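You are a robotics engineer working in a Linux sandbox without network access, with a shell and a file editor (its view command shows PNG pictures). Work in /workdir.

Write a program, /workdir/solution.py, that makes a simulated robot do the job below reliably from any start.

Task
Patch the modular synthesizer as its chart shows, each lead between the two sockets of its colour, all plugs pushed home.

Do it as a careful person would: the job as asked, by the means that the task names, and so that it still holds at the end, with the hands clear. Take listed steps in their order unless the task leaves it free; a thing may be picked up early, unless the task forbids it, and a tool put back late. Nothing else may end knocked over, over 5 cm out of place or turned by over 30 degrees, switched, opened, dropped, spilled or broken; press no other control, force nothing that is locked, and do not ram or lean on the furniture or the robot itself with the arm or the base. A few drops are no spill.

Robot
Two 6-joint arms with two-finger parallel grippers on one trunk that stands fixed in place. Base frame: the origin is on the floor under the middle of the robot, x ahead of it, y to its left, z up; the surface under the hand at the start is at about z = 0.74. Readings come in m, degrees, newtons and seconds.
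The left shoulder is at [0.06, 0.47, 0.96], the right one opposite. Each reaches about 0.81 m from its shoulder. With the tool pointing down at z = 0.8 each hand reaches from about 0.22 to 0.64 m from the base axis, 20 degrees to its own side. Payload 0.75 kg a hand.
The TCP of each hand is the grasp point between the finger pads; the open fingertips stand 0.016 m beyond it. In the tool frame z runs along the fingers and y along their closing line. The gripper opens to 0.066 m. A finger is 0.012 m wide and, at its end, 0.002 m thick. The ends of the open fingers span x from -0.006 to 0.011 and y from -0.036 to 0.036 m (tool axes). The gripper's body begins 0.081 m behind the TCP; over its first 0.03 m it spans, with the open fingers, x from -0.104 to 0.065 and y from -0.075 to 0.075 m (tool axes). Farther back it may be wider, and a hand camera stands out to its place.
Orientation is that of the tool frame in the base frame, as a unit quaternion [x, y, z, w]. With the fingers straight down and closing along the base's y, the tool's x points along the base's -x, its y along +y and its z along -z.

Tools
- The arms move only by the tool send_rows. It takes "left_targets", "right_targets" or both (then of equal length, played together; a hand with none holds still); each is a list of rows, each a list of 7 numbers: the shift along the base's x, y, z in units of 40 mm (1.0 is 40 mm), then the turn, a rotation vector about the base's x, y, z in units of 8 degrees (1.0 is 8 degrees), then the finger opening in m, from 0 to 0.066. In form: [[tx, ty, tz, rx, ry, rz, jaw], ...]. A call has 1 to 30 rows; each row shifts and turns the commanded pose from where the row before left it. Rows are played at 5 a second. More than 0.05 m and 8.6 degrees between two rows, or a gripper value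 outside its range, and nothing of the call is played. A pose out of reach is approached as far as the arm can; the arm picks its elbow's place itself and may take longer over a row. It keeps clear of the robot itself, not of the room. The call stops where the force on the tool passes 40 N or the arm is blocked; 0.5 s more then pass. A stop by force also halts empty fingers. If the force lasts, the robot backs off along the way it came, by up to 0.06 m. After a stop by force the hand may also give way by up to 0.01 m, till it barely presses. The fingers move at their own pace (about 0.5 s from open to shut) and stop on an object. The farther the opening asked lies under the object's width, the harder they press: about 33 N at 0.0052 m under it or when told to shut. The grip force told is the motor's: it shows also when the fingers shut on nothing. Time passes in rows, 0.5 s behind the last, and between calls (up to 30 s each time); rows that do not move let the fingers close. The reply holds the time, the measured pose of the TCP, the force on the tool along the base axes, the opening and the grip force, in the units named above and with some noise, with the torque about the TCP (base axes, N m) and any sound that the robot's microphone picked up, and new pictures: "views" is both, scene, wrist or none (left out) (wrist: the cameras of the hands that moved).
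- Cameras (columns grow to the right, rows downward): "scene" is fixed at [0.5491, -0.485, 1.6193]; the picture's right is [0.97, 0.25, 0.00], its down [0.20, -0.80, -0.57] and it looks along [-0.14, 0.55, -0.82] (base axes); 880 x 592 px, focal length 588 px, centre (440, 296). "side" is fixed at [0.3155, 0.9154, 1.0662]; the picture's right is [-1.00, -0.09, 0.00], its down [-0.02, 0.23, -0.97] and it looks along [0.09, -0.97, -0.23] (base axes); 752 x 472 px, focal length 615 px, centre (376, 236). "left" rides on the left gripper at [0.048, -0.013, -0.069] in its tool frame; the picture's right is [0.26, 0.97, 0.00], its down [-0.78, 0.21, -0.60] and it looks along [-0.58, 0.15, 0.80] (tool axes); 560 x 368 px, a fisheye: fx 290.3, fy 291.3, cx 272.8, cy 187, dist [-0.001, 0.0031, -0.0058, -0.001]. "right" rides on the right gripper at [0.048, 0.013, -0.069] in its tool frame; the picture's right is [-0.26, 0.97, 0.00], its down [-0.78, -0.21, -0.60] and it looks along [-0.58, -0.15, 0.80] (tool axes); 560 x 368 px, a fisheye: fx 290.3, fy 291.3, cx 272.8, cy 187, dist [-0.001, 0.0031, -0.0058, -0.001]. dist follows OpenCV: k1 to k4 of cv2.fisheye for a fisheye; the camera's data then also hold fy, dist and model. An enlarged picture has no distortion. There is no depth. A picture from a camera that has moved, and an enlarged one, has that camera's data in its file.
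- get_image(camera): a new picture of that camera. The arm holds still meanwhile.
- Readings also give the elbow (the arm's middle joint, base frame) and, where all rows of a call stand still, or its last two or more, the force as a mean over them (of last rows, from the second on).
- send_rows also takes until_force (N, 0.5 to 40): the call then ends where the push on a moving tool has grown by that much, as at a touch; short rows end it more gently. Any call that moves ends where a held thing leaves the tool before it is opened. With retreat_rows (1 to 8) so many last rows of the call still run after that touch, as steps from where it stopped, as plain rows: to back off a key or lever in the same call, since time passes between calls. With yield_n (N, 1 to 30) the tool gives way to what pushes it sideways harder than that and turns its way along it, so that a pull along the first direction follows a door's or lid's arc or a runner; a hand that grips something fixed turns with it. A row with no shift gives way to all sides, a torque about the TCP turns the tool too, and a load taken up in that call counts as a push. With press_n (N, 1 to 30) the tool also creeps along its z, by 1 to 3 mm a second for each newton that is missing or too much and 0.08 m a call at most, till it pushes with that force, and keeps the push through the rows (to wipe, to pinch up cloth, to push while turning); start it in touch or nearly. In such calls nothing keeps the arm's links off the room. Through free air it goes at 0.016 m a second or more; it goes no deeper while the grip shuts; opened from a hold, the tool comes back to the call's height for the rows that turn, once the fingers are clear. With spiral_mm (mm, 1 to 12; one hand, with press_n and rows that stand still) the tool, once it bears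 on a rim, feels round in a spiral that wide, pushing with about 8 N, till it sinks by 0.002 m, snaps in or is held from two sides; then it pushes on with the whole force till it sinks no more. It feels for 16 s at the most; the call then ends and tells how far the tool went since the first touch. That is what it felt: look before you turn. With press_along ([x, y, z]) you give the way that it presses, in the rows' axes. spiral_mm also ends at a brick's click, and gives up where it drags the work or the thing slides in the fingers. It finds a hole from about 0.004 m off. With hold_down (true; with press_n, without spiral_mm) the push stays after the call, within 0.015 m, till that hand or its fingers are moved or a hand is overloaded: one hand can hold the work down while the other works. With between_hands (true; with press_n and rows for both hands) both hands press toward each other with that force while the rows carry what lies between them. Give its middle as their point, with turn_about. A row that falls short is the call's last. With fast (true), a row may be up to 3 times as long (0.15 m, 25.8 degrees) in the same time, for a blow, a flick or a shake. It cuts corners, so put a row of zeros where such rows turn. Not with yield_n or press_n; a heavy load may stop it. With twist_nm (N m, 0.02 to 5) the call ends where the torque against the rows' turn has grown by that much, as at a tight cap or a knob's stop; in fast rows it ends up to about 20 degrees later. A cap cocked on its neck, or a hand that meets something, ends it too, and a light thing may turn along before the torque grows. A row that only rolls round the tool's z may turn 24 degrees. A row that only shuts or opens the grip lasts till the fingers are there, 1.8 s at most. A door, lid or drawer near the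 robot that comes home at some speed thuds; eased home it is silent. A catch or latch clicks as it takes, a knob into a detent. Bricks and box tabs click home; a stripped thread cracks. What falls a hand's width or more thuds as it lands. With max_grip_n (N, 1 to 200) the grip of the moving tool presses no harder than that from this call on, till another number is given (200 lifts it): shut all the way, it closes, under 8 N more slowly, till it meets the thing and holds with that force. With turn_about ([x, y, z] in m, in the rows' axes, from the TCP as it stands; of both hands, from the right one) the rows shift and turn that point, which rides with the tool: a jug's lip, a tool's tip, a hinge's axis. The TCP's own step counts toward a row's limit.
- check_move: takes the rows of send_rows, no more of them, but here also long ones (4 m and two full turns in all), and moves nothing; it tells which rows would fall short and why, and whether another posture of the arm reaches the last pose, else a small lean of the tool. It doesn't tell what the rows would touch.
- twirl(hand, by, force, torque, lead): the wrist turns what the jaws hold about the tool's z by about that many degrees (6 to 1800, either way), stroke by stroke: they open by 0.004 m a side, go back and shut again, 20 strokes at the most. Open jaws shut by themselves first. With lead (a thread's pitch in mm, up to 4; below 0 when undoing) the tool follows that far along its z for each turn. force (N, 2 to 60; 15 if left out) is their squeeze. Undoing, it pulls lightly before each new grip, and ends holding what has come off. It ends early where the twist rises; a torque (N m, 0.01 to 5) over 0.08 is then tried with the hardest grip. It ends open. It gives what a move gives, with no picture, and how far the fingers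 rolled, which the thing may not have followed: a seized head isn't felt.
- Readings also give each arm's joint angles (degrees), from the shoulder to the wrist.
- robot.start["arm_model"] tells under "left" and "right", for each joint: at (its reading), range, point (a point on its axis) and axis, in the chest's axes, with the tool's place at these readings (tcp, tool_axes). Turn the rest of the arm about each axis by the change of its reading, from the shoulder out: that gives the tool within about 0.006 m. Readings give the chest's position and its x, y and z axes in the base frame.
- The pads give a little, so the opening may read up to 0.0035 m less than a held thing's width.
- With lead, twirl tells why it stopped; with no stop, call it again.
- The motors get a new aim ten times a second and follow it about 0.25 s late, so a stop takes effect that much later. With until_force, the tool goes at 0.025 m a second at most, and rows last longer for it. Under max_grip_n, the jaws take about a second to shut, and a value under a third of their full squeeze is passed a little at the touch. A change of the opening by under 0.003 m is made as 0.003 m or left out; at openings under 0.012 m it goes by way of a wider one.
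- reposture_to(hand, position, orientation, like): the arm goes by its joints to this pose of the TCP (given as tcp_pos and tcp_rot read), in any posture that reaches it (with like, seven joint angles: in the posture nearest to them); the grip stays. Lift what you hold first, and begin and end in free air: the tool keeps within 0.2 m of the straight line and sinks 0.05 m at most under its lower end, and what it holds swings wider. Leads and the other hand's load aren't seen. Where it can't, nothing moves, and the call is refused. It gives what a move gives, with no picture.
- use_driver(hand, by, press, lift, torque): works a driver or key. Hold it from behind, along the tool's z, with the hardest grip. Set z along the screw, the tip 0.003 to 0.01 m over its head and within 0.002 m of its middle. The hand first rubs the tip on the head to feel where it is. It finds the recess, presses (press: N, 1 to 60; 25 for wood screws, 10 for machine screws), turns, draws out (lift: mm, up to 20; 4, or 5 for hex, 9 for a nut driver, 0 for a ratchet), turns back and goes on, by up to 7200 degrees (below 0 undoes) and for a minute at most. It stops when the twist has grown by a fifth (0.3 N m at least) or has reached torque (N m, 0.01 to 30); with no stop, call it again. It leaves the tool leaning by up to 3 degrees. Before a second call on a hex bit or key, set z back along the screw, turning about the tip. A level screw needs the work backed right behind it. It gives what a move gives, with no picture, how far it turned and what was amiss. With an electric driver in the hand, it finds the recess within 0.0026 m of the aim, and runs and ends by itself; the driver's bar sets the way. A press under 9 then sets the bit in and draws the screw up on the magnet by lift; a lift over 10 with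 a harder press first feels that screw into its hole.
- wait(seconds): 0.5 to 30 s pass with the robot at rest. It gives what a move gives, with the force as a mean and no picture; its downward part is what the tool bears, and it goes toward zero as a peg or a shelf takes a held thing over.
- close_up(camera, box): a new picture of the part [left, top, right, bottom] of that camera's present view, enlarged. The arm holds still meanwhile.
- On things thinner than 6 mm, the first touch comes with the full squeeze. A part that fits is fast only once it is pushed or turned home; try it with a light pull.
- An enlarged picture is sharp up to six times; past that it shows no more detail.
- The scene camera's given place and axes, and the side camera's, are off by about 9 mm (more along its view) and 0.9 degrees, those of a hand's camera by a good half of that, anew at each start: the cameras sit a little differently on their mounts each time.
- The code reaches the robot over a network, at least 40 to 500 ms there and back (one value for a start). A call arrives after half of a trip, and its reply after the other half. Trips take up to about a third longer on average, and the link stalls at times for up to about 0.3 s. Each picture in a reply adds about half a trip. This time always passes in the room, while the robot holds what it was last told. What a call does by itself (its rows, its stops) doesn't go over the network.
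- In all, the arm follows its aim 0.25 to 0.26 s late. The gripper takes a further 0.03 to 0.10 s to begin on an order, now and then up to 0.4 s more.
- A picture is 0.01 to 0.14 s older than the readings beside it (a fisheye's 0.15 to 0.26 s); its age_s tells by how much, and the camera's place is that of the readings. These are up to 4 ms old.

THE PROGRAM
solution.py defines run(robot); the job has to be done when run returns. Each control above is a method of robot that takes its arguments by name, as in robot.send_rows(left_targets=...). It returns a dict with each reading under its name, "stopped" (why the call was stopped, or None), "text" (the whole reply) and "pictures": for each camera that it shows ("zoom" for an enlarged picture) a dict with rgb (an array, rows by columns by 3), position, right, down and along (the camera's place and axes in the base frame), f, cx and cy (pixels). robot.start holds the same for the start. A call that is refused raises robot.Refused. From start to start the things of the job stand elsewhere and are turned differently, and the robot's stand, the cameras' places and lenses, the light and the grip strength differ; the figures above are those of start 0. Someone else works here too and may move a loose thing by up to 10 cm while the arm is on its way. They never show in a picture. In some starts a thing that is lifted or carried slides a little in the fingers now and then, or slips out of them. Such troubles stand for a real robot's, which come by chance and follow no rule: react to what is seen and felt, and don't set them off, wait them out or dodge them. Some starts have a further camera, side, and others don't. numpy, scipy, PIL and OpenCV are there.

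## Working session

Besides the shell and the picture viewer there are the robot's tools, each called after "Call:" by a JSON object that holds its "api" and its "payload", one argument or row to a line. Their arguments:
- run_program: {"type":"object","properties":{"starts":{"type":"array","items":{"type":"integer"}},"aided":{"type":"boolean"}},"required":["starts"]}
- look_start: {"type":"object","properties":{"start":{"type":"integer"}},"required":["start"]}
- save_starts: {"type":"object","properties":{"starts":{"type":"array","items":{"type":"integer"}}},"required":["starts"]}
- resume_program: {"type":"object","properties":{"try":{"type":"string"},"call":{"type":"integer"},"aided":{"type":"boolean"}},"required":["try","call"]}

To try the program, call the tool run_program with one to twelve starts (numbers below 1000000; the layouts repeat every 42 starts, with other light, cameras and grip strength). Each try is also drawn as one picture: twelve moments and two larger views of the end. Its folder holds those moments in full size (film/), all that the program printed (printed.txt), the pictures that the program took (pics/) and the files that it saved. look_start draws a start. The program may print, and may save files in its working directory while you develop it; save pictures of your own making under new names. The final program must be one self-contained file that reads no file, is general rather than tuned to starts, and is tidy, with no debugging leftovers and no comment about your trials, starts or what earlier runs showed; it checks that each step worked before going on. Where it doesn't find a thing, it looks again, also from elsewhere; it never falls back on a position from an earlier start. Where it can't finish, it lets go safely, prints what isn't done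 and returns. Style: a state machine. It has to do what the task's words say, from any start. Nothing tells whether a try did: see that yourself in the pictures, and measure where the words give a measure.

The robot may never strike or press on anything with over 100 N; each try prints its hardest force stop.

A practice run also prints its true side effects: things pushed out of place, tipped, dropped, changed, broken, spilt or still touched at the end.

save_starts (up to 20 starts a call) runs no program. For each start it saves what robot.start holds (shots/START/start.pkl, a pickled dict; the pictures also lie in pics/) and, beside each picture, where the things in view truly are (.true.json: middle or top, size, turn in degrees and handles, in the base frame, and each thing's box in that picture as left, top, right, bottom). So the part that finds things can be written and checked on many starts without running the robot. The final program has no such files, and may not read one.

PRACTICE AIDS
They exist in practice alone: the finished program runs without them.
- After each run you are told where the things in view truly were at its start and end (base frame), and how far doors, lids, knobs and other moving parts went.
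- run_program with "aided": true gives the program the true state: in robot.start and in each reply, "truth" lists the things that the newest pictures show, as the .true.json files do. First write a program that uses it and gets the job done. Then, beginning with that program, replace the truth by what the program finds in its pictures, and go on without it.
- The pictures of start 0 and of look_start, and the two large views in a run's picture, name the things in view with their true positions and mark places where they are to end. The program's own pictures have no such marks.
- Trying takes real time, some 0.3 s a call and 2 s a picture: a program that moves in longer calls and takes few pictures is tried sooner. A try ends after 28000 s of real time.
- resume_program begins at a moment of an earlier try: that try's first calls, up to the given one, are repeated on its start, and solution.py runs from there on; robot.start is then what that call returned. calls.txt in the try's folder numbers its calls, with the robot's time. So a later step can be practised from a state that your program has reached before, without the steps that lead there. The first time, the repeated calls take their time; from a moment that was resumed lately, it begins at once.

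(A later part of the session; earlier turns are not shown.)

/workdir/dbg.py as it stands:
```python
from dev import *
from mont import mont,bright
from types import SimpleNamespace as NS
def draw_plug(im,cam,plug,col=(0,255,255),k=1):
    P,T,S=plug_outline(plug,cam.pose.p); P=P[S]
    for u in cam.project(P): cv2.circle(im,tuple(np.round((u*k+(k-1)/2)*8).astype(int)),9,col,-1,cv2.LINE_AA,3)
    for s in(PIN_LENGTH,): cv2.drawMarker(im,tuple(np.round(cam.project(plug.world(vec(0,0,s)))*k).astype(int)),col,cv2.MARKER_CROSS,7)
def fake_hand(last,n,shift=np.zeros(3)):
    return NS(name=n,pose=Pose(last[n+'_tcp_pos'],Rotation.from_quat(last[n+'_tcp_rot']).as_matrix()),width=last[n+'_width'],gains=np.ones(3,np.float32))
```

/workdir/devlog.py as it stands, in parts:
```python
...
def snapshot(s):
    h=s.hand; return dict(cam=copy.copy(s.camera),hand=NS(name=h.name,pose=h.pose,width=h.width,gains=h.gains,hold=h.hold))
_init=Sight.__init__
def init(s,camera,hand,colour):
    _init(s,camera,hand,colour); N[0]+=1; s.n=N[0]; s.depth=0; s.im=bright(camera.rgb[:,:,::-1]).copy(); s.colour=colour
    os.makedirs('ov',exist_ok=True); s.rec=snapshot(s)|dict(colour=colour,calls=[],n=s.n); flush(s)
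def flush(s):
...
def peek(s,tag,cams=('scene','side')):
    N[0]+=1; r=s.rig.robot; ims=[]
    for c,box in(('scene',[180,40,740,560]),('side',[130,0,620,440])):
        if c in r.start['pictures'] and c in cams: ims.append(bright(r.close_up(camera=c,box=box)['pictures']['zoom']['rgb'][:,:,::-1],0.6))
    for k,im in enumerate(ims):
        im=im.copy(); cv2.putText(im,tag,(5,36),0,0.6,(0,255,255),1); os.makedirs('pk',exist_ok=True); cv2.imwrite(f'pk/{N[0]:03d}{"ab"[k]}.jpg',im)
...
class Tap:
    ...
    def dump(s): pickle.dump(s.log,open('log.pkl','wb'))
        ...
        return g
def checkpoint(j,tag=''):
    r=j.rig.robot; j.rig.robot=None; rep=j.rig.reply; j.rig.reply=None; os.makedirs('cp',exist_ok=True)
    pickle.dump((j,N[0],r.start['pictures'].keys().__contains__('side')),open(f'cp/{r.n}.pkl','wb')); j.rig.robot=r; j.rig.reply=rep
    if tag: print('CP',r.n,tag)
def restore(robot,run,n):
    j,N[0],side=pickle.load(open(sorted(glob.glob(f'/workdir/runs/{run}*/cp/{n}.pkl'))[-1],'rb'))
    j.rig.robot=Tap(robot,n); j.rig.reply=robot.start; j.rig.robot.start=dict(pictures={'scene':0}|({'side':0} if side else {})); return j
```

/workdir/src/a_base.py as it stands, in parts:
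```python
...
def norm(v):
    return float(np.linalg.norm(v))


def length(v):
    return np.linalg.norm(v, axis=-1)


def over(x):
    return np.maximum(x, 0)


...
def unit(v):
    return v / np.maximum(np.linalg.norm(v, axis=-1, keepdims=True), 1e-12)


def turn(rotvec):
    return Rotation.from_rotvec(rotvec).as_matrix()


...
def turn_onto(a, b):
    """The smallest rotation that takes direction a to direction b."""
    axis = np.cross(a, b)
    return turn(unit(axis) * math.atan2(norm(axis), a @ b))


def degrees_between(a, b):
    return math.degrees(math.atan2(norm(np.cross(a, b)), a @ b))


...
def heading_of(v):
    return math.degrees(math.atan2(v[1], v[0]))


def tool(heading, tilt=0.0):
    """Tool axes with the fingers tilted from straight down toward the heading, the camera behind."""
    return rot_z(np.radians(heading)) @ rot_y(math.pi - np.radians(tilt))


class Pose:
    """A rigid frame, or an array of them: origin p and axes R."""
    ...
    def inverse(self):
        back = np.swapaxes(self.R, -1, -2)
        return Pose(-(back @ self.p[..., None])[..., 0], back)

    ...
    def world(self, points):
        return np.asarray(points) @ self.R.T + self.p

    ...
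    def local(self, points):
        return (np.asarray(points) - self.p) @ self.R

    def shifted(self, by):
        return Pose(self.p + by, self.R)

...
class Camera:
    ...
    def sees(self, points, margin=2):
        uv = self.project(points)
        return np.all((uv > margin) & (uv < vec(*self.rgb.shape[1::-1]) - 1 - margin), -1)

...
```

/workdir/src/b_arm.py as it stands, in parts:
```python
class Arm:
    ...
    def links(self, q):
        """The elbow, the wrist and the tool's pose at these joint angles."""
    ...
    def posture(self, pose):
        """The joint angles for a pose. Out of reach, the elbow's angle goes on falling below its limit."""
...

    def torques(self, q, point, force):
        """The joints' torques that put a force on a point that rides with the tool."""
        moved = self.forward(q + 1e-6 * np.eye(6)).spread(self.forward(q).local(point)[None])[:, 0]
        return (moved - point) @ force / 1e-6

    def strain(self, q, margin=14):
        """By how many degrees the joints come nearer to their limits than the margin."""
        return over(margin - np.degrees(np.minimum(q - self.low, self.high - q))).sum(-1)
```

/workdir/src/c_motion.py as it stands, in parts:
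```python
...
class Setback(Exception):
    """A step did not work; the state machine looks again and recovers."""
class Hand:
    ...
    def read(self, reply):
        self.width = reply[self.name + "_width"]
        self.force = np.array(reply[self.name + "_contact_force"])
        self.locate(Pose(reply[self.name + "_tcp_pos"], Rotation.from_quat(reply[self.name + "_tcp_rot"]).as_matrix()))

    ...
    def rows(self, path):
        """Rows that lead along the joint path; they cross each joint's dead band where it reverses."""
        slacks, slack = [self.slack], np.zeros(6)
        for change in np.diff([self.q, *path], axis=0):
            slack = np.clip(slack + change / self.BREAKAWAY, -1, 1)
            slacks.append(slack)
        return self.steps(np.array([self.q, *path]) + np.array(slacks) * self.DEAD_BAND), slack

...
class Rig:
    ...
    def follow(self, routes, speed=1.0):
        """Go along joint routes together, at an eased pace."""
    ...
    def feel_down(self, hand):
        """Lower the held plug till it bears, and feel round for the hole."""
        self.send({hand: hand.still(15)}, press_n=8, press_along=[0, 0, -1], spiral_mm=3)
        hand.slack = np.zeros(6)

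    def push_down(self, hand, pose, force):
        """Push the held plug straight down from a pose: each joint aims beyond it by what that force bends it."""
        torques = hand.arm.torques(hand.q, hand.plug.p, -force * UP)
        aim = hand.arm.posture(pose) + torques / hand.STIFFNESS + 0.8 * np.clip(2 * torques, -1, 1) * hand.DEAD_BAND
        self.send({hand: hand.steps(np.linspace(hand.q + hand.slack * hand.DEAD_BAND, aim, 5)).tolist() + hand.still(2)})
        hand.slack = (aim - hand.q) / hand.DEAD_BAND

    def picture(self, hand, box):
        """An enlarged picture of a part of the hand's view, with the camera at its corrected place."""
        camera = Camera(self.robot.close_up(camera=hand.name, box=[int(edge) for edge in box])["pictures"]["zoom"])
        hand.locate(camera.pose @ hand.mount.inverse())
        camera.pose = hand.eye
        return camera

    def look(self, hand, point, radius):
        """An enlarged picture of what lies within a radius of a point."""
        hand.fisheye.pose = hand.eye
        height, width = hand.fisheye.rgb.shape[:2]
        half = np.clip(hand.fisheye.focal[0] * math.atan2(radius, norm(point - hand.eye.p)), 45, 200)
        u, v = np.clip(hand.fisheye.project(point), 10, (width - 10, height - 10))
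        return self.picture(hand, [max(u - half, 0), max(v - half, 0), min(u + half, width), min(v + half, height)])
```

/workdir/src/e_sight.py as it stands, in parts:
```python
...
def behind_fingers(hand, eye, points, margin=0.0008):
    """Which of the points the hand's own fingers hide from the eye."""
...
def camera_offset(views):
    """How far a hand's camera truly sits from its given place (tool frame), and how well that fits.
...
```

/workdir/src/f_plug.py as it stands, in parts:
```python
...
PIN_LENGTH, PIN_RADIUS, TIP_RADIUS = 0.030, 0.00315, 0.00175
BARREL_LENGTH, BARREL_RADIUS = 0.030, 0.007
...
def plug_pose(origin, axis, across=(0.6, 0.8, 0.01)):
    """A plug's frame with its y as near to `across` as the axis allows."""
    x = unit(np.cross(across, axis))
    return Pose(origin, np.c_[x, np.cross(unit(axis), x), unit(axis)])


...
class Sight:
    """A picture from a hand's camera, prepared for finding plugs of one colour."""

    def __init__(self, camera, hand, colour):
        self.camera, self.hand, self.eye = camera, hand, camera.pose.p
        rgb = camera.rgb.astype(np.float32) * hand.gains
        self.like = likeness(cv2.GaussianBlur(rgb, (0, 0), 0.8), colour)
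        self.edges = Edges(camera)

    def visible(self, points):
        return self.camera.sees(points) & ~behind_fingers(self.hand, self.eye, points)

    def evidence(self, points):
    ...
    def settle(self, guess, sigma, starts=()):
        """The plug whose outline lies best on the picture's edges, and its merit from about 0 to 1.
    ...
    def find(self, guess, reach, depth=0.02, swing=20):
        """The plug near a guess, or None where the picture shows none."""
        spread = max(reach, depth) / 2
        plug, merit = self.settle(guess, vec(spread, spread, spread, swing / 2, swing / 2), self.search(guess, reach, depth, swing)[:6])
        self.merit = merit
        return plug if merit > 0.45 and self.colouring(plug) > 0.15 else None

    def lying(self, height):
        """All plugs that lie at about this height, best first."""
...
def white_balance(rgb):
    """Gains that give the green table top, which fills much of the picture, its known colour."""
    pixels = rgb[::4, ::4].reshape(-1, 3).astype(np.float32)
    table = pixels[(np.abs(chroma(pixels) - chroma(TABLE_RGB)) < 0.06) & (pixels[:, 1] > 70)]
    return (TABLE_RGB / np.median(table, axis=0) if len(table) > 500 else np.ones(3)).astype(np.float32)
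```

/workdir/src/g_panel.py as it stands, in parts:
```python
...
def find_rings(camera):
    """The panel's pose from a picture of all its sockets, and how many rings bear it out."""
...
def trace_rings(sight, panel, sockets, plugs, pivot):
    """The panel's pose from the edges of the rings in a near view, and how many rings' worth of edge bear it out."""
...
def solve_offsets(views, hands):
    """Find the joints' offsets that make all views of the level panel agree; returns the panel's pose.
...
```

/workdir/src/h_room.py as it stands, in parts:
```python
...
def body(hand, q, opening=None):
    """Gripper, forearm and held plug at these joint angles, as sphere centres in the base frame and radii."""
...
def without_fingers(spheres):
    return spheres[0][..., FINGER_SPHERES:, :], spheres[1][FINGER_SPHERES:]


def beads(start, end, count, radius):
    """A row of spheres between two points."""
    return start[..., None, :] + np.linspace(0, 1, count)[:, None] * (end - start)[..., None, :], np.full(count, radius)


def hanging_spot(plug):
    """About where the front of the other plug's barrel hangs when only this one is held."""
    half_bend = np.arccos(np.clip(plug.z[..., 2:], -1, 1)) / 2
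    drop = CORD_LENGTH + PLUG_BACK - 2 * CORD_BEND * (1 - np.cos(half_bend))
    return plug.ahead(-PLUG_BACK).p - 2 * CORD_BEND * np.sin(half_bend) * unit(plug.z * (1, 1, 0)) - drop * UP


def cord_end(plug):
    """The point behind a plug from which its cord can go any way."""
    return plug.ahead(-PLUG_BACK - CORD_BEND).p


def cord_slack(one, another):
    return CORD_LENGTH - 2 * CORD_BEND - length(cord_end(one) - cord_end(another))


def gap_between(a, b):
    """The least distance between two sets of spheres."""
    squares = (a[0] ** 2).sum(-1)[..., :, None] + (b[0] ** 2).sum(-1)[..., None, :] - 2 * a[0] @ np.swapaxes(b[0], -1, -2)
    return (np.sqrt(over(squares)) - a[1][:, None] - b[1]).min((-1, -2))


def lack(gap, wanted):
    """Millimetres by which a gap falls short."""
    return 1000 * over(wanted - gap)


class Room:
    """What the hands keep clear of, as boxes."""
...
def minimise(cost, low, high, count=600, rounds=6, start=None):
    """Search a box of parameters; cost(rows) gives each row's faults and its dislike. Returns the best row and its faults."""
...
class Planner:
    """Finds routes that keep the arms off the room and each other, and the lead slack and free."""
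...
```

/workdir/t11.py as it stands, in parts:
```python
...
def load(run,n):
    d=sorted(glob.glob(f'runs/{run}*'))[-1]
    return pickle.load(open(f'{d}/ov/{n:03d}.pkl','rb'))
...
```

```bash
cd /workdir && cp -r src src_c3 && python - <<'E'
p='src/f_plug.py'; s=open(p).read()
s=s.replace('''    def __init__(self, camera, hand, colour):
        self.camera, self.hand, self.eye = camera, hand, camera.pose.p
''','''    def __init__(self, camera, hand, colour, other=None, floor=0.0):
        self.camera, self.hand, self.other, self.floor, self.eye = camera, hand, other, floor, camera.pose.p
''')
s=s.replace('''        return self.camera.sees(points) & ~behind_fingers(self.hand, self.eye, points)
''','''        shown = self.camera.sees(points) & (points[..., 2] > self.floor) & ~behind_fingers(self.hand, self.eye, points)
        return shown & ~behind_fingers(self.other, self.eye, points, 0.002) if self.other else shown
''')
open(p,'w').write(s)
E
cat > src/i_plans.py <<'E'
HOVER = 0.075


def grip_on(part, lean, depth=0.01):
    """A plug held by its pin or its barrel, in the tool frame.

    `lean` is the angle of its axis from the tool's z toward x, `depth` its distance from the fingertips.
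    """
    return Pose(vec(FINGER_X, 0, FINGER_TIP - depth), rot_y(np.radians(lean))).ahead(-0.018 if part == "pin" else 0.02)


def effort(hand, q):
    """Dislike of a posture for its distance from the present one and from a relaxed wrist."""
    return length(q - hand.q) + 0.7 * length(q[..., 3:] - (0, 1.1, 0))


def tool_axes(heading, tilt, roll):
    return tool(heading, tilt) @ rot_z(np.radians(roll))


def bearing(hand, point):
    return heading_of(point - hand.arm.shoulder)


def within_reach(hand, pose):
    """The pose, drawn in toward the shoulder as far as the arm needs."""
    poses = pose.shifted(np.linspace(0, 0.25, 26)[:, None] * unit((hand.arm.shoulder - pose.p) * (1, 1, 0)))
    return pose.shifted(poses.p[hand.arm.strain(hand.arm.posture(poses), 8).argmin()] - pose.p)


def plan_view(hand, target, distance, turned=0, tilt=0, roll=0):
    """A reachable pose, tilted further if need be, from which the hand's camera sees the target beyond its fingertips."""
    for tilt in range(tilt, 60, 5):
        axes = tool_axes(bearing(hand, target) + turned, tilt, roll)
        pose = Pose(target - axes @ (distance * unit(vec(-0.2, 0, 1)) + hand.mount.p), axes)
        if hand.arm.strain(hand.arm.posture(pose), 10) == 0:
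            return pose
    return None


def plan_pick(room, hand, plug, part):
    """The tool's pose for taking a lying plug by its pin or barrel, with the plan's faults and dislike."""
    heading, tilt = heading_of(plug.z), degrees_between(-UP, plug.z)

    def goals(rows):
        way, lean, cant = np.where(rows[..., 0] < 0, -1, 1), rows[..., 1], rows[..., 2]
        frame = Pose(plug.p, tool(heading, tilt) @ rot_z(np.radians(cant + 90 * (1 + way))))
        return frame @ grip_on(part, way * (90 - lean), 0.006).inverse()

    def cost(rows):
        goal, faults = goals(rows), 0
        for back in (0.055, 0):
            q = hand.arm.posture(goal.ahead(-back))
            spheres = body(hand, q, 0.024)
            faults = faults + hand.arm.strain(q, 12) + lack(room.gap(without_fingers(spheres), False), 0.012)
        faults = faults + lack(room.gap(spheres, False), -0.004)
        return faults, 0.3 * effort(hand, q) + (rows[:, 2] / 8) ** 2 + ((rows[:, 1] - 5) / 15) ** 2

    best, faults, dislike = minimise(cost, (-1, -25, -25), (1, 35, 25), count=200)
    return goals(best), faults, dislike


def plan_pass(planner, giver, taker, lean):
    """Poses of both tools at which the taker can grip the free part of the giver's plug, and the plan's faults.

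    The taker grips a barrel at the given lean, with the cord leaving on the side away from its camera.
    """
    room, anchor = planner.room, planner.anchor

    def goals(rows):
        frames = [Pose(rows[..., :3], tool_axes(rows[..., 3], rows[..., 4], rows[..., k])) for k in (5, 6)]
        grip = grip_on("barrel", lean) if giver.hold == "pin" else grip_on("pin", np.sign(rows[..., 7]) * 70 + 40 * rows[..., 7])
        return frames[0] @ giver.held.inverse(), frames[1] @ grip.inverse(), frames[1]

    def cost(rows):
        give, take, plug = goals(rows)
        q = {giver: giver.arm.posture(give), taker: taker.arm.posture(take)}
        giving, taking = body(giver, q[giver]), body(taker, q[taker], 0.028)
        faults = sum(hand.arm.strain(q[hand]) + hand.arm.strain(hand.arm.posture(pose.ahead(-0.055)), 8)
                     for hand, pose in ((giver, give), (taker, take)))
        faults += lack(room.gap(giving), 0.02) + lack(room.gap(taking), 0.02)
        faults += lack(gap_between(without_fingers(giving), taking), 0.02) + lack(gap_between(giving, without_fingers(taking)), 0.02)
        view = beads((take @ taker.mount).p, plug.ahead(-BARREL_LENGTH / 2).p, 6, 0.004)
        faults += lack(gap_between(view, giving if giver.hold == "pin" else without_fingers(giving)), 0.006)
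        dislike = effort(giver, q[giver]) + 0.5 * effort(taker, q[taker]) + 0.25 * lack(gap_between(giving, taking), 0.006)
        if anchor:
            slack, way = cord_slack(plug, anchor), unit(cord_end(anchor) - cord_end(plug))
            faults += lack(slack, 0.025)
            dislike += 0.03 * lack(-slack, -0.07)
            cord = beads(cord_end(plug), np.broadcast_to(cord_end(anchor), plug.p.shape), 8, 0.002)
        else:
            spot, way = hanging_spot(plug), -UP
            cord = beads(cord_end(plug), spot - PIN_LENGTH * UP, 8, 0.01)
            faults += 0.5 * lack(room.gap(cord), 0.03)
        dislike += 0.1 * sum(lack(gap_between(cord, without_fingers(spheres)), 0.005) for spheres in (giving, taking))
        if giver.hold == "pin":
            faults += 40 * over(0.3 + (way * plug.R[..., 0]).sum(-1))
        else:
            dislike += 1.5 * (1 - np.abs(unit((give @ giver.held).R[..., 0] * 1.0) * unit(view[0][:, 0] - view[0][:, -1])).sum(-1)) * 0
            dislike += 2 * np.abs((give.R[..., 1] * unit(view[0][:, 0] - view[0][:, -1])).sum(-1)) + ((np.abs(rows[:, 7]) - 0.6) / 0.5) ** 2
        return faults, dislike

    low, high = (anchor.p - (0.22, 0.22, -0.08), anchor.p + (0.1, 0.22, 0.28)) if anchor else ((0.22, -0.3, 1.05), (0.5, 0.3, 1.3))
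    best, faults, _ = minimise(cost, (*low, -200, 0, -200, -200, -1), (*high, 200, 140, 200, 200, 1), count=1000, rounds=8)
    return *goals(best)[:2], faults


def plan_catch(planner, holder, catcher):
    """Where the holder lets the loose plug hang, and the catcher's pose at that plug's pin."""
    room = planner.room

    def goals(rows):
        hold = Pose(holder.pose.p + rows[..., :3], turn(rows[..., 3:6]) @ holder.pose.R)
        hanging = Pose(hanging_spot(hold @ holder.held), tool(rows[..., 6], 0))
        return hold, hanging @ grip_on("pin", rows[..., 7]).inverse(), hanging

    def cost(rows):
        hold, catch, hanging = goals(rows)
        q = holder.arm.posture(hold)
        holding = body(holder, q)
        faults = holder.arm.strain(q, 12) + lack(room.gap(holding), 0.03)
        faults += lack(room.gap(beads(hanging.ahead(PIN_LENGTH).p, hanging.ahead(-0.2).p, 5, 0.02)), 0.03)
        faults += 40 * over(0.15 - (hold @ holder.held).R[:, 2, 0])
        for back in (0.1, -0.025, 0):
            q_catch = catcher.arm.posture(catch.ahead(-back))
            catching = body(catcher, q_catch, 0.03)
            faults += catcher.arm.strain(q_catch) + lack(room.gap(catching), 0.03) + lack(gap_between(holding, catching), 0.03)
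        return faults, 3 * length(q - holder.q) + 0.7 * effort(catcher, q_catch) + ((rows[:, 7] - 78) / 15) ** 2

    toward = bearing(catcher, holder.pose.p)
    span = vec(0.3, 0.45, 0.35, 1, 1, 1)
    for part in (0, 1):
        best, faults, _ = minimise(cost, (*-span * part, toward - 100, 58), (*span * part, toward + 100, 95), rounds=3 + 5 * part)
        if faults < 3:
            break
    return *goals(best), faults


def over_socket(panel, socket, heading, height):
    """A plug upright over a socket, the front of its barrel at that height."""
    return Pose(panel.world(SOCKETS[socket]) + height * UP, tool(heading, 0))


def insertion_faults(room, hand, held, socket, heading):
    """Faults of putting a plug into a socket with the tool at that heading, and the posture when it is home."""
    faults = 0
    for height in (HOVER, 0):
        q = hand.arm.posture(over_socket(room.panel, socket, heading, height) @ held.inverse())
        faults = faults + hand.arm.strain(q, 12) + lack(hand.arm.spare(q), 0.015)
    return faults + lack(room.gap(without_fingers(body(hand, q, 0.014)), False), 0.006), q


def least_faults(room, hand, held, socket):
    headings = bearing(hand, room.panel.world(SOCKETS[socket])) + np.linspace(-60, 60, 13)
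    return insertion_faults(room, hand, held, socket, headings)[0].min()


def plan_lean(room, hand, socket):
    """The dislike of letting this hand serve a socket, and the lean at which it should hold the plug."""
    return min((least_faults(room, hand, grip_on("barrel", lean - 4), socket)
                + least_faults(room, hand, grip_on("barrel", lean + 4), socket) + ((lean - 24) / 7) ** 2, lean)
               for lean in range(24, 43, 3))


def plan_insertion(planner, hand, helper, socket):
    """The heading for the inserting tool and, where the helper holds the lead's other plug, its place meanwhile."""
    room, spot = planner.room, planner.room.panel.world(SOCKETS[socket])

    def waiting(rows):
        return Pose(spot + rows[..., 1:4], tool_axes(rows[..., 4], rows[..., 5], rows[..., 6]))

    def cost(rows):
        faults, q = insertion_faults(room, hand, hand.held, socket, rows[:, 0])
        dislike = 0.5 * length(q[:, 3:] - (0, 1.1, 0))
        far_end = planner.anchor
        if helper.hold:
            wait = waiting(rows)
            q_wait, far_end = helper.arm.posture(wait), wait @ helper.held
            faults = faults + helper.arm.strain(q_wait)
            for height in (HOVER, 0):
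                q = hand.arm.posture(over_socket(room.panel, socket, rows[:, 0], height) @ hand.held.inverse())
                faults = faults + planner.faults({hand: q, helper: q_wait}, [helper], margin=0.03, plugs_clear=[helper])
            dislike = dislike + 0.7 * effort(helper, q_wait) + 0.05 * lack(cord_end(far_end)[:, 2], PANEL_Z + 0.14)
        toward = unit((cord_end(far_end) - spot)[..., :2])
        behind = -(toward[..., 0] * np.cos(np.radians(rows[:, 0])) + toward[..., 1] * np.sin(np.radians(rows[:, 0])))
        return faults, dislike + 6 * over(behind + 0.3)

    ahead, aside = bearing(hand, spot), bearing(helper, spot)
    best, faults, _ = minimise(cost, (ahead - 110, -0.27, -0.27, 0.06, aside - 80, -10, -70),
                               (ahead + 110, 0.15, 0.27, 0.26, aside + 80, 85, 70), rounds=7)
    return best[0], waiting(best), faults
E
python - <<'E'
p='/workdir/src/i_plans.py'; s=open(p).read()
import re
s='\n'.join(l for l in s.split('\n') if not l.rstrip().endswith('* 0') or 'dislike += 1.5' not in l)
open(p,'w').write(s)
p='/workdir/src/b_arm.py'; s=open(p).read()
s=s.replace('''    def torques(''','''    def spare(self, q):
        """How much farther from the shoulder the wrist could go."""
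        return math.hypot(self.UPPER, self.OFFSET) + self.FORE - length(self.links(q)[1] - self.shoulder)

    def torques(''')
open(p,'w').write(s)
E
cat > src/j_job.py <<'E'
class Lead:
    """A lead of the chart: its sockets, the far one first, and how the work on it stands."""

    def __init__(self, colour, sockets):
        self.colour, self.sockets = colour, sorted(sockets, key=lambda socket: socket[1])
        self.last_seen = None
        self.inserter = None
        self.standing = False
        self.setbacks = 0


class Worker:
    """Moving, looking and gripping, as the states of the job use them."""

    def __init__(self, robot):
        self.rig = Rig(robot)
        self.hands = self.rig.hands
        self.room = Room()
        self.planner = Planner(self.hands, self.room)
        self.lead = None

    def other(self, hand):
        return self.hands[self.hands[0] is hand]

    def travel(self, goals, speed=1.0):
        """Bring one or both tools to their poses by a clear route."""
        routes, faults = self.planner.routes({hand: hand.arm.posture(pose) for hand, pose in goals.items()})
        note("travel", faults) if faults > 3 else None
        if faults > 15:
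            raise Setback("there is no clear route")
        self.rig.follow(routes, speed)

    def park(self, *hands):
        goals = {hand: Pose((0.33, 0.33 * SIDE[hand.name], 1.02), tool(0, 5)) for hand in hands}
        if any(hand.pose.gap(goal)[0] > 0.03 for hand, goal in goals.items()):
            self.travel(goals)

    def sight(self, hand, point, radius, floor=0.0):
        other = self.other(hand)
        return Sight(self.rig.look(hand, point, radius), hand, self.lead.colour, other if other.hold else None, floor)

    def see(self, hand, guess, reach, depth=0.02, swing=20, floor=0.0):
        plug = self.sight(hand, guess.ahead(-BARREL_LENGTH / 2).p, reach + 0.035, floor).find(guess, reach, depth, swing)
        if plug is None:
            raise Setback(f"the {self.lead.colour} plug is not where it was expected")
        return plug

    def take(self, hand, plug, goal, part, stops, reach, floor=0.0):
        """Close in on a plug, look by look, and grip it as the goal pose would."""
        grip = goal.inverse() @ plug
        for back in (*stops, 0, 0, 0):
            self.rig.go(hand, goal.ahead(-back))
            plug = self.see(hand, plug, reach, max(reach, 0.012), floor=floor)
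            axes = turn_onto(goal.R @ grip.z, plug.z) @ goal.R
            goal, reach = Pose(plug.p - axes @ grip.p, axes), max(reach / 2, 0.01)
            note("take", back, goal.local(hand.pose.p) * 1e3, hand.pose.gap(goal)[1])
            if back == 0 and np.all(np.abs(goal.local(hand.pose.p)) < (0.002, 0.003, 0.002)):
                break
        seen = hand.pose.inverse() @ plug
        self.rig.grip(hand, 0, rows=2)
        low, high = (0.003, 0.0075) if part == "pin" else (0.0105, 0.0145)
        note("width", hand.width * 1e3)
        if not low < hand.width < high:
            raise Setback(f"the {hand.name} hand missed the {part}")
        hand.hold, hand.held = part, plug_pose(seen.p * (1, 0, 1), seen.z * (1, 0, 1), (0, 1, 0))

    def inspect(self, hand, sight=None, sigma=(0.002, 0.0007, 0.003, 2, 6)):
        """Measure how the held plug sits in the fingers; tells whether the picture showed it."""
        sight = sight or self.sight(hand, hand.plug.ahead(-0.01).p, 0.04)
        plug, merit = sight.settle(hand.plug, vec(*sigma))
        held = hand.pose.inverse() @ plug
        note("held", hand.name, held.p * 1e3, np.degrees(np.arctan2(held.z[:2], held.z[2])), f"{merit:.2f}")
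        if merit > 0.3:
            hand.held = plug_pose(held.p, held.z, (0, 1, 0))
        return merit > 0.3

    def let_go(self, hand, back=0.055):
        hand.hold = None
        self.rig.grip(hand, 0.026)
        self.rig.go(hand, hand.pose.ahead(-back))

    def pass_plug(self, giver, taker, lean=None):
        """Let the taker grip the free part of the plug that the giver holds, and the giver let go."""
        part = "barrel" if giver.hold == "pin" else "pin"
        self.inspect(giver)
        give, take, faults = plan_pass(self.planner, giver, taker, lean)
        note("pass", faults, (give @ giver.held).p * 1e3, (give @ giver.held).z)
        taker.jaw = 0.028
        self.travel({giver: give, taker: take.ahead(-0.055)}, 0.8)
        expected = giver.plug
        plug = self.see(taker, expected, 0.025, 0.025, 35)
        note("seen off by", (plug.p - expected.p) * 1e3, degrees_between(plug.z, expected.z))
        if degrees_between(plug.z, expected.z) > 15:
            held = giver.pose.inverse() @ plug
            giver.held = plug_pose(held.p, held.z * (1, 0, 1), (0, 1, 0))
            raise Setback("the plug has turned in the fingers")
        self.take(taker, plug, following(take, give @ giver.held, plug), part, (0.02,), 0.012)
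        self.let_go(giver)
        self.inspect(taker)

    def sight_socket(self, hand, panel, socket):
        """Look at the held plug and the rings around it; returns the panel's pose and the tip's place from the socket."""
        sight = self.sight(hand, hand.plug.p, 0.055, panel.p[2] - 0.001)
        self.inspect(hand, sight, (0.001, 0.0005, 0.002, 1, 4))
        free = [other for other in SOCKETS if other not in self.room.seated]
        sight.floor = 0.0
        panel, rings = trace_rings(sight, panel, free, [hand.plug], hand.plug.ahead(PIN_LENGTH).p)
        tip = hand.plug.ahead(PIN_LENGTH).p - panel.world(SOCKETS[socket])
        note("tip", tip * 1e3, "axis", np.degrees(hand.plug.z[:2]), "rings", rings, "panel", (panel.world(SOCKETS[socket]) - self.room.panel.world(SOCKETS[socket])) * 1e3)
        return panel, tip, rings


def following(goal, expected, seen):
    """A tool's goal at an expected plug, moved along to where the plug is seen."""
    spin = turn_onto(expected.z, seen.z)
    return Pose(seen.p + spin @ (goal.p - expected.p), spin @ goal.R)


class Job(Worker):
    """The state machine: each state is a method that does one step and returns the next state."""

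    def __init__(self, robot):
        super().__init__(robot)
        self.leads = []
        self.setbacks = 0
        self.heading = None

    def run(self, state=None):
        state = state or self.calibrate
        while state:
            try:
                state = self.step(state)
            except Setback as setback:
                print(f"{state.__name__}: {setback}")
                state = self.recover

    def step(self, state):
        return state()

    def open_sockets(self, lead=None):
        return [socket for socket in (lead or self.lead).sockets if socket not in self.room.seated]

    def calibrate(self):
        """Find where each hand's camera truly sits, from its view of its own fingertips."""
        self.park(*self.hands)
        for hand in self.hands:
            views = []
            for opening in (OPEN, 0.03):
                self.rig.grip(hand, opening)
                self.rig.wait(0.5)
                views.append((self.rig.picture(hand, (110, 40, 450, 340)), hand.pose, hand.width))
            hand.lens_shift, merit = camera_offset(views)
            hand.gains = white_balance(views[0][0].rgb)
            note("lens", hand.lens_shift * 1e3, f"{merit:.2f}", hand.gains)
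            self.rig.grip(hand, OPEN)
        return self.survey

    def survey(self):
        """Look at the panel from several sides: that gives its place and the errors of the joints' readings."""
        target, views = vec(0.43, -0.04, PANEL_Z), []
        for hand in self.hands[::-1]:
            for turned, tilt, roll in ((0, 15, 0), (-45, 20, 20), (45, 20, -20), (0, 40, 0)):
                pose = plan_view(hand, target, 0.25, turned, tilt, roll)
                if pose:
                    self.travel({hand: pose})
                    panel, count = find_rings(self.rig.picture(hand, (60, 0, 500, 260)))
                    if count >= 9 and not views:
                        target = panel.p
                    if count >= 14:
                        views.append((hand, hand.q - hand.offsets, hand.pose.inverse() @ panel))
                        self.room.panel = solve_offsets(views, self.hands)
                        target = self.room.panel.p
            self.park(hand)
        note("survey", "".join(view[0].name[0] for view in views), self.room.panel.p * 1e3, heading_of(self.room.panel.R[:, 0]), *[np.degrees(h.offsets) for h in self.hands])
        return self.read_chart

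    def read_chart(self):
        self.leads = [Lead(colour, sockets) for colour, sockets in DEV_CHART]
        return self.choose_lead

    def choose_lead(self):
        """Take the lead whose sockets lie farthest back, so that the hand need not reach over seated plugs."""
        waiting = [lead for lead in self.leads if self.open_sockets(lead) and lead.setbacks < 8]
        if not waiting:
            return self.finish
        self.lead = min(waiting, key=lambda lead: [row for _, row in lead.sockets[::-1]])
        self.planner.anchor = None
        return self.decide

    def decide(self):
        """Choose the next step from what the hands hold."""
        lead, sockets = self.lead, self.open_sockets()
        if not sockets:
            return self.choose_lead
        if lead.standing:
            return self.push_home
        if not any(hand.hold for hand in self.hands):
            return self.pick
        inserter, helper = lead.inserter, self.other(lead.inserter)
        if not inserter.hold:
            return self.hand_over
        if not self.grip_serves(inserter, sockets[0]):
            return self.hand_back
        return self.catch if len(sockets) == 2 and not helper.hold else self.insert

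    def grip_serves(self, hand, socket):
        lean = math.degrees(math.atan2(hand.held.z[0], hand.held.z[2]))
        return 12 < lean < 50 and least_faults(self.room, hand, hand.held, socket) < 12

    def find_lead(self):
        """Look for the lead's loose plugs: where they were last seen, then all round the box."""
        lead = self.lead
        places = [self.room.panel.world(vec(x, y, TABLE_Z - PANEL_Z)) for x, y in ((0.02, 0.27), (0.02, -0.27), (-0.16, 0))]
        for place in ([] if lead.last_seen is None else [lead.last_seen]) + places:
            hand = min(self.hands, key=lambda hand: norm(place - hand.arm.shoulder))
            self.park(self.other(hand))
            hand.jaw = OPEN
            self.travel({hand: plan_view(hand, place, 0.28)})
            camera = self.rig.picture(hand, (40, 0, 520, 300))
            for other in self.leads:
                if other.last_seen is None and other is not lead:
                    plugs = Sight(camera, hand, other.colour).lying(TABLE_Z + BARREL_RADIUS)
                    other.last_seen = plugs[0].p if plugs else None
            plugs = Sight(camera, hand, lead.colour).lying(TABLE_Z + BARREL_RADIUS)
            note("lying", *[np.r_[plug.p * 1e3, heading_of(plug.z)] for plug in plugs])
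            if plugs:
                lead.last_seen = plugs[0].p
                return plugs[:2]
        raise Setback(f"the {lead.colour} lead is nowhere to be seen")

    def pick(self):
        """Lift the lead by one plug: the helper takes a pin, or else the inserter a barrel."""
        plans, plugs = [], self.find_lead()
        for inserter in self.hands:
            reach = sum(plan_lean(self.room, inserter, socket)[0] for socket in self.open_sockets())
            for plug, (hand, part, detour) in itertools.product(plugs, ((self.other(inserter), "pin", 0), (inserter, "barrel", 4))):
                goal, faults, dislike = plan_pick(self.room, hand, plug, part)
                plans.append((reach + detour + 2 * faults + dislike, inserter, hand, part, plug, goal, faults))
        _, self.lead.inserter, hand, part, plug, goal, faults = min(plans, key=lambda plan: plan[0])
        note("pick", hand.name, part, _, faults)
        self.park(self.other(hand))
        hand.jaw = 0.024 if part == "pin" else 0.03
        self.travel({hand: goal.ahead(-0.055)})
        self.take(hand, plug, goal, part, (0.055, 0.018), 0.016)
        self.rig.go(hand, hand.pose.shifted(0.05 * UP))
        if not self.planner.anchor:
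            self.rig.go(hand, within_reach(hand, hand.pose.shifted(0.27 * UP)))
        return self.decide

    def hand_back(self):
        """The inserter holds the plug at an angle that does not serve: the helper takes it by the pin."""
        self.pass_plug(self.lead.inserter, self.other(self.lead.inserter))
        return self.decide

    def hand_over(self):
        """The inserter takes the barrel of the plug that the helper holds, at the lean that its socket asks for."""
        inserter = self.lead.inserter
        self.pass_plug(self.other(inserter), inserter, plan_lean(self.room, inserter, self.open_sockets()[0])[1])
        return self.decide

    def catch(self):
        """The helper takes the hanging plug by its pin, so that it cannot fall on the panel."""
        holder = self.lead.inserter
        catcher = self.other(holder)
        hold, goal, plug, faults = plan_catch(self.planner, holder, catcher)
        note("catch", faults, (hold.p - holder.pose.p) * 1e3, plug.p * 1e3)
        catcher.jaw = 0.04
        self.travel({catcher: goal.ahead(-0.1)} | ({holder: hold} if hold.gap(holder.pose)[0] > 0.005 else {}), 0.8)
        self.rig.wait(2)
        seen = self.see(catcher, plug, 0.06, 0.05, 30)
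        note("hanging off by", (seen.p - plug.p) * 1e3, seen.z)
        catcher.jaw = 0.03
        self.take(catcher, seen, following(goal, plug, seen), "pin", (0.04,), 0.025)
        return self.decide

    def insert(self):
        """Bring the pin over its socket by sight and feel it in."""
        hand, socket, panel = self.lead.inserter, self.open_sockets()[0], self.room.panel
        helper = self.other(hand)
        self.heading, waiting, faults = plan_insertion(self.planner, hand, helper, socket)
        note("insert", socket, faults, self.heading - bearing(hand, panel.world(SOCKETS[socket])), (waiting.p - panel.world(SOCKETS[socket])) * 1e3)
        if not helper.hold:
            self.park(helper)
        goals = {hand: over_socket(panel, socket, self.heading, HOVER) @ hand.held.inverse()}
        self.travel(goals | ({helper: waiting} if helper.hold else {}), 0.8)
        self.inspect(hand)
        for height in (0.018, 0.006, 0.006, 0.006, 0.006):
            self.rig.go(hand, over_socket(panel, socket, self.heading, PIN_LENGTH + height) @ hand.held.inverse())
            panel, tip, rings = self.sight_socket(hand, panel, socket)
            if height < 0.01 and norm(tip[:2]) < 0.0012:
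                break
        self.rig.feel_down(hand)
        panel, tip, rings = self.sight_socket(hand, panel, socket)
        if tip[2] > -0.008:
            raise Setback("the pin did not find the hole")
        self.lead.standing = panel
        return self.push_home

    def push_home(self):
        """Push the plug that stands in its socket till it snaps in, and let go."""
        lead, hand, socket = self.lead, self.lead.inserter, self.open_sockets()[0]
        snaps = self.rig.snaps
        spot = lead.standing.world(SOCKETS[socket])
        upright = hand.pose.shifted((spot - hand.plug.ahead(-0.02).p) * (1, 1, 0))
        for force in (15, 20, 20, 24, 27):
            self.rig.push_down(hand, upright.shifted((hand.pose.p - upright.p) * UP), force)
            note("push", force, (hand.plug.p - spot) * 1e3, hand.force, self.rig.snaps - snaps)
            if self.rig.snaps > snaps:
                break
        self.rig.go(hand, hand.pose)
        self.sight_socket(hand, lead.standing, socket)
        self.let_go(hand, 0.03)
        self.room.seated[socket], lead.standing = lead.colour, None
        self.planner.anchor = over_socket(self.room.panel, socket, 0, 0) if self.open_sockets() else None
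        self.rig.go(hand, within_reach(hand, hand.pose.ahead(-0.04).shifted(0.04 * UP)))
        return self.decide

    def recover(self):
        """Draw back from whatever went wrong, and start again from what the hands hold."""
        self.setbacks += 1
        if self.setbacks > DEV_SETBACKS or not self.lead:
            return None
        self.lead.setbacks += 1
        for hand in self.hands:
            if not hand.hold:
                self.let_go(hand)
            elif hand.plug.p[2] < PANEL_Z + HOVER - 0.01:
                self.rig.go(hand, hand.pose.shifted((PANEL_Z + HOVER - hand.plug.p[2]) * UP))
        return self.decide

    def finish(self):
        self.park(*self.hands)
        return None
E
python - <<'E'
p='/workdir/devlog.py'; s=open(p).read()
s=s.replace("def init(s,camera,hand,colour):\n    _init(s,camera,hand,colour);","def init(s,camera,hand,colour,other=None,floor=0.0):\n    _init(s,camera,hand,colour,other,floor);")
s=s.replace("s.rec=snapshot(s)|dict(colour=colour,calls=[],n=s.n)","s.rec=snapshot(s)|dict(colour=colour,calls=[],n=s.n,floor=floor,other=other and NS(pose=other.pose,width=other.width))")
s=s[:s.index("def checkpoint(")]+'''
def checkpoint(j,tag=''):
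    r=j.rig.robot; j.rig.robot=None; os.makedirs('cp',exist_ok=True)
    pickle.dump((j,N[0],'side' in r.start['pictures'],tag,CHANCE.bit_generator.state),open(f'cp/{r.n}.pkl','wb')); j.rig.robot=r
def restore(robot,run,n):
    j,N[0],side,tag,CHANCE.bit_generator.state=pickle.load(open(sorted(glob.glob(f'/workdir/runs/{run}*/cp/{n}.pkl'))[-1],'rb'))
    j.rig.robot=Tap(robot,n); j.rig.robot.start=dict(pictures={'scene':0}|({'side':0} if side else {})); CUR[:]=[j]; return j,getattr(j,tag)
CUR=[]; OPT=dict(peek=(),stop=None)
def fmt(v):
    if isinstance(v,np.ndarray): return '['+' '.join(f'{a:.0f}' if abs(a)>=100 else f'{a:.2f}' if np.abs(v).max()<=1.3 else f'{a:.1f}' for a in v.ravel())+']'
    return f'{v:.1f}' if isinstance(v,(float,np.floating)) else str(v)
def log(line):
    with open('notes.txt','a') as f: f.write(line+'\\n')
def note(*a): log(f'   {N[0]:3d} '+' '.join(map(fmt,a)))
dev.note=note
def step(j,state):
    name=state.__name__; r=j.rig.robot
    if name not in('decide','choose_lead'):
        checkpoint(j,name); log(f'{r.n} {name} {j.lead.colour if j.lead else ""} t={r.log[-1][3].get("clock",0) if r.log else 0:.0f} real={time.time()-T0:.0f}')
    if OPT['stop'] and OPT['stop'](j,name): return None
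    try: nxt=state()
    except Setback as e:
        log(f'!! {r.n} {name}: {e}'); peek(j,f'{r.n} {name} !'); r.dump(); raise
    if name in OPT['peek']: peek(j,f'{r.n} {name}')
    return nxt
Job.step=step
dev.DEV_CHART=[('purple',((2,0),(3,2))),('red',((0,0),(1,1))),('yellow',((0,1),(1,2))),('blue',((0,2),(2,2))),('white',((1,0),(3,1))),('orange',((2,1),(4,2))),('pink',((3,0),(4,1)))]
dev.DEV_SETBACKS=3
def main(robot,resume=None,**opt):
    OPT.update(opt)
    if resume: j,state=restore(robot,*resume)
    else: j,state=Job(Tap(robot)),None
    try: j.run(state)
    finally:
        j.rig.robot.dump(); print('seated',len(j.room.seated),'setbacks',j.setbacks)
'''
open(p,'w').write(s)
E
grep -n "self.rig.hands\|\.hands\[" src/*.py | head; cat > solution.py <<'E'
import sys
sys.path.insert(0,'/workdir')
from devlog import *
def run(robot):
    main(robot,peek=('push_home',),stop=lambda j,n: len(j.room.seated)>=4)
E
python -c "import devlog"
```

```text
src/j_job.py:17:        self.hands = self.rig.hands
src/j_job.py:23:        return self.hands[self.hands[0] is hand]
src/j_job.py:161:        for hand in self.hands[::-1]:
```

Call:
{"api": "run_program", "payload": {
  "starts": [0,1,2,3]
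}}

```text
start 0: the program ran to its end; ended at 381 s after 225 calls; force stops 2, the hardest at 40 N; side effects: sy white a is still touched; sy red lead is still touched; picture: runs/022_start0/film.png
truly, at the start (base frame, m): red synthesizer lead middle [0.281, 0.341, 0.743]; red synthesizer plug middle [0.272, 0.24, 0.747], turned 42.0 degrees; red synthesizer plug middle [0.312, 0.244, 0.747], turned 159.0 degrees; yellow synthesizer lead middle [0.265, -0.291, 0.743]; yellow synthesizer plug middle [0.253, -0.19, 0.747], turned 121.0 degrees; yellow synthesizer plug middle [0.293, -0.193, 0.747], turned 51.0 degrees; blue synthesizer lead middle [0.392, 0.373, 0.743]; blue synthesizer plug middle [0.359, 0.276, 0.747], turned 27.0 degrees; blue synthesizer plug middle [0.398, 0.271, 0.747], turned 144.0 degrees; white synthesizer lead middle [0.434, -0.294, 0.743]; white synthesizer plug middle [0.406, -0.196, 0.747], turned 131.0 degrees; white synthesizer plug middle [0.446, -0.193, 0.747], turned 60.0 degrees; purple synthesizer lead middle [0.454, 0.357, 0.743]; purple synthesizer plug middle [0.446, 0.255, 0.747], turned 42.0 degrees; purple synthesizer plug middle [0.486, 0.26, 0.747], turned 159.0 degrees; orange synthesizer lead middle [0.517, -0.295, 0.743]
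truly, at the end (base frame, m): red synthesizer lead middle [0.397, 0.128, 0.909]; red synthesizer plug middle [0.45, 0.126, 0.821], turned 35.0 degrees; red synthesizer plug middle [0.396, 0.074, 0.821], turned 161.0 degrees; yellow synthesizer lead middle [0.265, -0.291, 0.743]; yellow synthesizer plug middle [0.253, -0.19, 0.747], turned 121.0 degrees; yellow synthesizer plug middle [0.293, -0.193, 0.747], turned 51.0 degrees; blue synthesizer lead middle [0.392, 0.373, 0.743]; blue synthesizer plug middle [0.359, 0.276, 0.747], turned 27.0 degrees; blue synthesizer plug middle [0.398, 0.271, 0.747], turned 144.0 degrees; white synthesizer lead middle [0.487, -0.003, 0.922]; white synthesizer plug middle [0.443, -0.112, 0.921], turned 24.0 degrees; white synthesizer plug middle [0.448, 0.071, 0.821], turned -161.0 degrees; purple synthesizer lead middle [0.454, 0.357, 0.743]; purple synthesizer plug middle [0.446, 0.255, 0.747], turned 42.0 degrees; purple synthesizer plug middle [0.486, 0.26, 0.747], turned 159.0 degrees; orange synthesizer lead middle [0.517, -0.295, 0.743]
insert: the pin did not find the hole
insert: the pin did not find the hole
push_home: stopped in row 6 (left hand): the force on the tool passed its limit at 40 N (the readings are from after the stop); the commanded pose is now the measured one
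recover: stopped in row 3 (left hand): the force on the tool passed its limit at 40 N (the readings are from after the stop); the commanded pose is now the measured one
seated 3 setbacks 4

start 1: the program ran to its end; ended at 307 s after 145 calls; force stops 0; side effects: none; picture: runs/022_start1/film.png
truly, at the start (base frame, m): red synthesizer lead middle [0.255, 0.236, 0.745]; red synthesizer plug middle [0.224, 0.136, 0.747], turned 172.0 degrees; red synthesizer plug middle [0.261, 0.138, 0.747], turned -157.0 degrees; yellow synthesizer lead middle [0.246, -0.41, 0.743]; yellow synthesizer plug middle [0.26, -0.308, 0.747], turned 107.0 degrees; yellow synthesizer plug middle [0.298, -0.322, 0.747], turned 36.0 degrees; blue synthesizer lead middle [0.301, 0.239, 0.744]; blue synthesizer plug middle [0.307, 0.138, 0.747], turned 16.0 degrees; blue synthesizer plug middle [0.337, 0.145, 0.747], turned 10.0 degrees; white synthesizer lead middle [0.381, -0.405, 0.743]; white synthesizer plug middle [0.349, -0.308, 0.747], turned 133.0 degrees; white synthesizer plug middle [0.389, -0.304, 0.747], turned 62.0 degrees; purple synthesizer lead middle [0.398, 0.233, 0.743]; purple synthesizer plug middle [0.395, 0.131, 0.747], turned 45.0 degrees; purple synthesizer plug middle [0.434, 0.138, 0.747], turned 161.0 degrees; orange synthesizer lead middle [0.445, -0.401, 0.743]
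truly, at the end (base frame, m): red synthesizer lead middle [0.392, 0.0, 0.917]; red synthesizer plug middle [0.354, -0.027, 0.821], turned -140.0 degrees; red synthesizer plug middle [0.402, 0.031, 0.821], turned -31.0 degrees; yellow synthesizer lead middle [0.246, -0.41, 0.743]; yellow synthesizer plug middle [0.26, -0.308, 0.747], turned 107.0 degrees; yellow synthesizer plug middle [0.298, -0.322, 0.747], turned 36.0 degrees; blue synthesizer lead middle [0.253, 0.192, 0.743]; blue synthesizer plug middle [0.311, 0.109, 0.747], turned -172.0 degrees; blue synthesizer plug middle [0.334, 0.133, 0.747], turned -162.0 degrees; white synthesizer lead middle [0.381, -0.405, 0.743]; white synthesizer plug middle [0.349, -0.308, 0.747], turned 133.0 degrees; white synthesizer plug middle [0.389, -0.304, 0.747], turned 62.0 degrees; purple synthesizer lead middle [0.398, 0.233, 0.743]; purple synthesizer plug middle [0.395, 0.131, 0.747], turned 45.0 degrees; purple synthesizer plug middle [0.434, 0.138, 0.747], turned 161.0 degrees; orange synthesizer lead middle [0.445, -0.401, 0.743]
insert: the pin did not find the hole
pick: the left hand cannot reach its aim
recover: the left hand cannot reach its aim
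recover: the left hand cannot reach its aim
seated 2 setbacks 4

start 2: the program ran to its end; ended at 150 s after 93 calls; force stops 0; side effects: sy red b is still touched; sy red lead is still touched; picture: runs/022_start2/film.png
truly, at the start (base frame, m): red synthesizer lead middle [0.345, 0.183, 0.743]; red synthesizer plug middle [0.301, 0.091, 0.747], turned 21.0 degrees; red synthesizer plug middle [0.339, 0.081, 0.747], turned 138.0 degrees; yellow synthesizer lead middle [0.304, -0.289, 0.743]; yellow synthesizer plug middle [0.301, -0.187, 0.747], turned 116.0 degrees; yellow synthesizer plug middle [0.34, -0.194, 0.747], turned 46.0 degrees; blue synthesizer lead middle [0.406, 0.322, 0.743]; blue synthesizer plug middle [0.394, 0.221, 0.747], turned 40.0 degrees; blue synthesizer plug middle [0.434, 0.224, 0.747], turned 157.0 degrees; white synthesizer lead middle [0.469, -0.394, 0.743]; white synthesizer plug middle [0.447, -0.294, 0.747], turned 127.0 degrees; white synthesizer plug middle [0.487, -0.293, 0.747], turned 56.0 degrees; purple synthesizer lead middle [0.532, 0.326, 0.743]; purple synthesizer plug middle [0.495, 0.231, 0.747], turned 26.0 degrees; purple synthesizer plug middle [0.534, 0.224, 0.747], turned 143.0 degrees; orange synthesizer lead middle [0.569, -0.353, 0.743]
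truly, at the end (base frame, m): red synthesizer lead middle [0.233, 0.191, 1.146]; red synthesizer plug middle [0.225, 0.205, 0.985], turned 64.0 degrees; red synthesizer plug middle [0.164, 0.149, 1.229], turned -161.0 degrees; yellow synthesizer lead middle [0.304, -0.289, 0.743]; yellow synthesizer plug middle [0.301, -0.187, 0.747], turned 116.0 degrees; yellow synthesizer plug middle [0.34, -0.194, 0.747], turned 46.0 degrees; blue synthesizer lead middle [0.406, 0.322, 0.743]; blue synthesizer plug middle [0.394, 0.221, 0.747], turned 40.0 degrees; blue synthesizer plug middle [0.434, 0.224, 0.747], turned 157.0 degrees; white synthesizer lead middle [0.469, -0.394, 0.743]; white synthesizer plug middle [0.447, -0.294, 0.747], turned 127.0 degrees; white synthesizer plug middle [0.487, -0.293, 0.747], turned 56.0 degrees; purple synthesizer lead middle [0.532, 0.326, 0.743]; purple synthesizer plug middle [0.495, 0.231, 0.747], turned 26.0 degrees; purple synthesizer plug middle [0.534, 0.224, 0.747], turned 143.0 degrees; orange synthesizer lead middle [0.569, -0.353, 0.743]
catch: the red plug is not where it was expected
catch: stopped in row 9 (right hand): the arm was blocked; the commanded pose is now the measured one
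catch: the right hand missed the pin
recover: the right hand cannot reach its aim
seated 0 setbacks 4

start 3: the program ran to its end; ended at 267 s after 172 calls; force stops 0; side effects: sy red a is still touched; picture: runs/022_start3/film.png
truly, at the start (base frame, m): red synthesizer lead middle [0.316, 0.3, 0.743]; red synthesizer plug middle [0.283, 0.204, 0.747], turned 27.0 degrees; red synthesizer plug middle [0.322, 0.198, 0.747], turned 144.0 degrees; yellow synthesizer lead middle [0.359, -0.34, 0.743]; yellow synthesizer plug middle [0.308, -0.251, 0.747], turned 145.0 degrees; yellow synthesizer plug middle [0.346, -0.239, 0.747], turned 74.0 degrees; blue synthesizer lead middle [0.404, 0.286, 0.743]; blue synthesizer plug middle [0.377, 0.188, 0.747], turned 32.0 degrees; blue synthesizer plug middle [0.417, 0.185, 0.747], turned 148.0 degrees; white synthesizer lead middle [0.435, -0.386, 0.743]; white synthesizer plug middle [0.415, -0.286, 0.747], turned 126.0 degrees; white synthesizer plug middle [0.455, -0.286, 0.747], turned 56.0 degrees; purple synthesizer lead middle [0.543, 0.288, 0.743]; purple synthesizer plug middle [0.497, 0.197, 0.747], turned 20.0 degrees; purple synthesizer plug middle [0.536, 0.186, 0.747], turned 137.0 degrees; orange synthesizer lead middle [0.644, -0.331, 0.743]
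truly, at the end (base frame, m): red synthesizer lead middle [0.462, 0.131, 0.887]; red synthesizer plug middle [0.37, 0.159, 0.914], turned -65.0 degrees; red synthesizer plug middle [0.48, 0.085, 0.832], turned 168.0 degrees; yellow synthesizer lead middle [0.359, -0.34, 0.743]; yellow synthesizer plug middle [0.308, -0.251, 0.747], turned 145.0 degrees; yellow synthesizer plug middle [0.346, -0.239, 0.747], turned 74.0 degrees; blue synthesizer lead middle [0.404, 0.286, 0.743]; blue synthesizer plug middle [0.377, 0.188, 0.747], turned 32.0 degrees; blue synthesizer plug middle [0.417, 0.185, 0.747], turned 148.0 degrees; white synthesizer lead middle [0.435, -0.386, 0.743]; white synthesizer plug middle [0.415, -0.286, 0.747], turned 126.0 degrees; white synthesizer plug middle [0.455, -0.286, 0.747], turned 56.0 degrees; purple synthesizer lead middle [0.543, 0.288, 0.743]; purple synthesizer plug middle [0.497, 0.197, 0.747], turned 20.0 degrees; purple synthesizer plug middle [0.536, 0.186, 0.747], turned 137.0 degrees; orange synthesizer lead middle [0.644, -0.331, 0.743]
catch: the right hand missed the pin
insert: the plug slipped out of the right hand
insert: the pin did not find the hole
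hand_over: the red plug is not where it was expected
seated 1 setbacks 4
```

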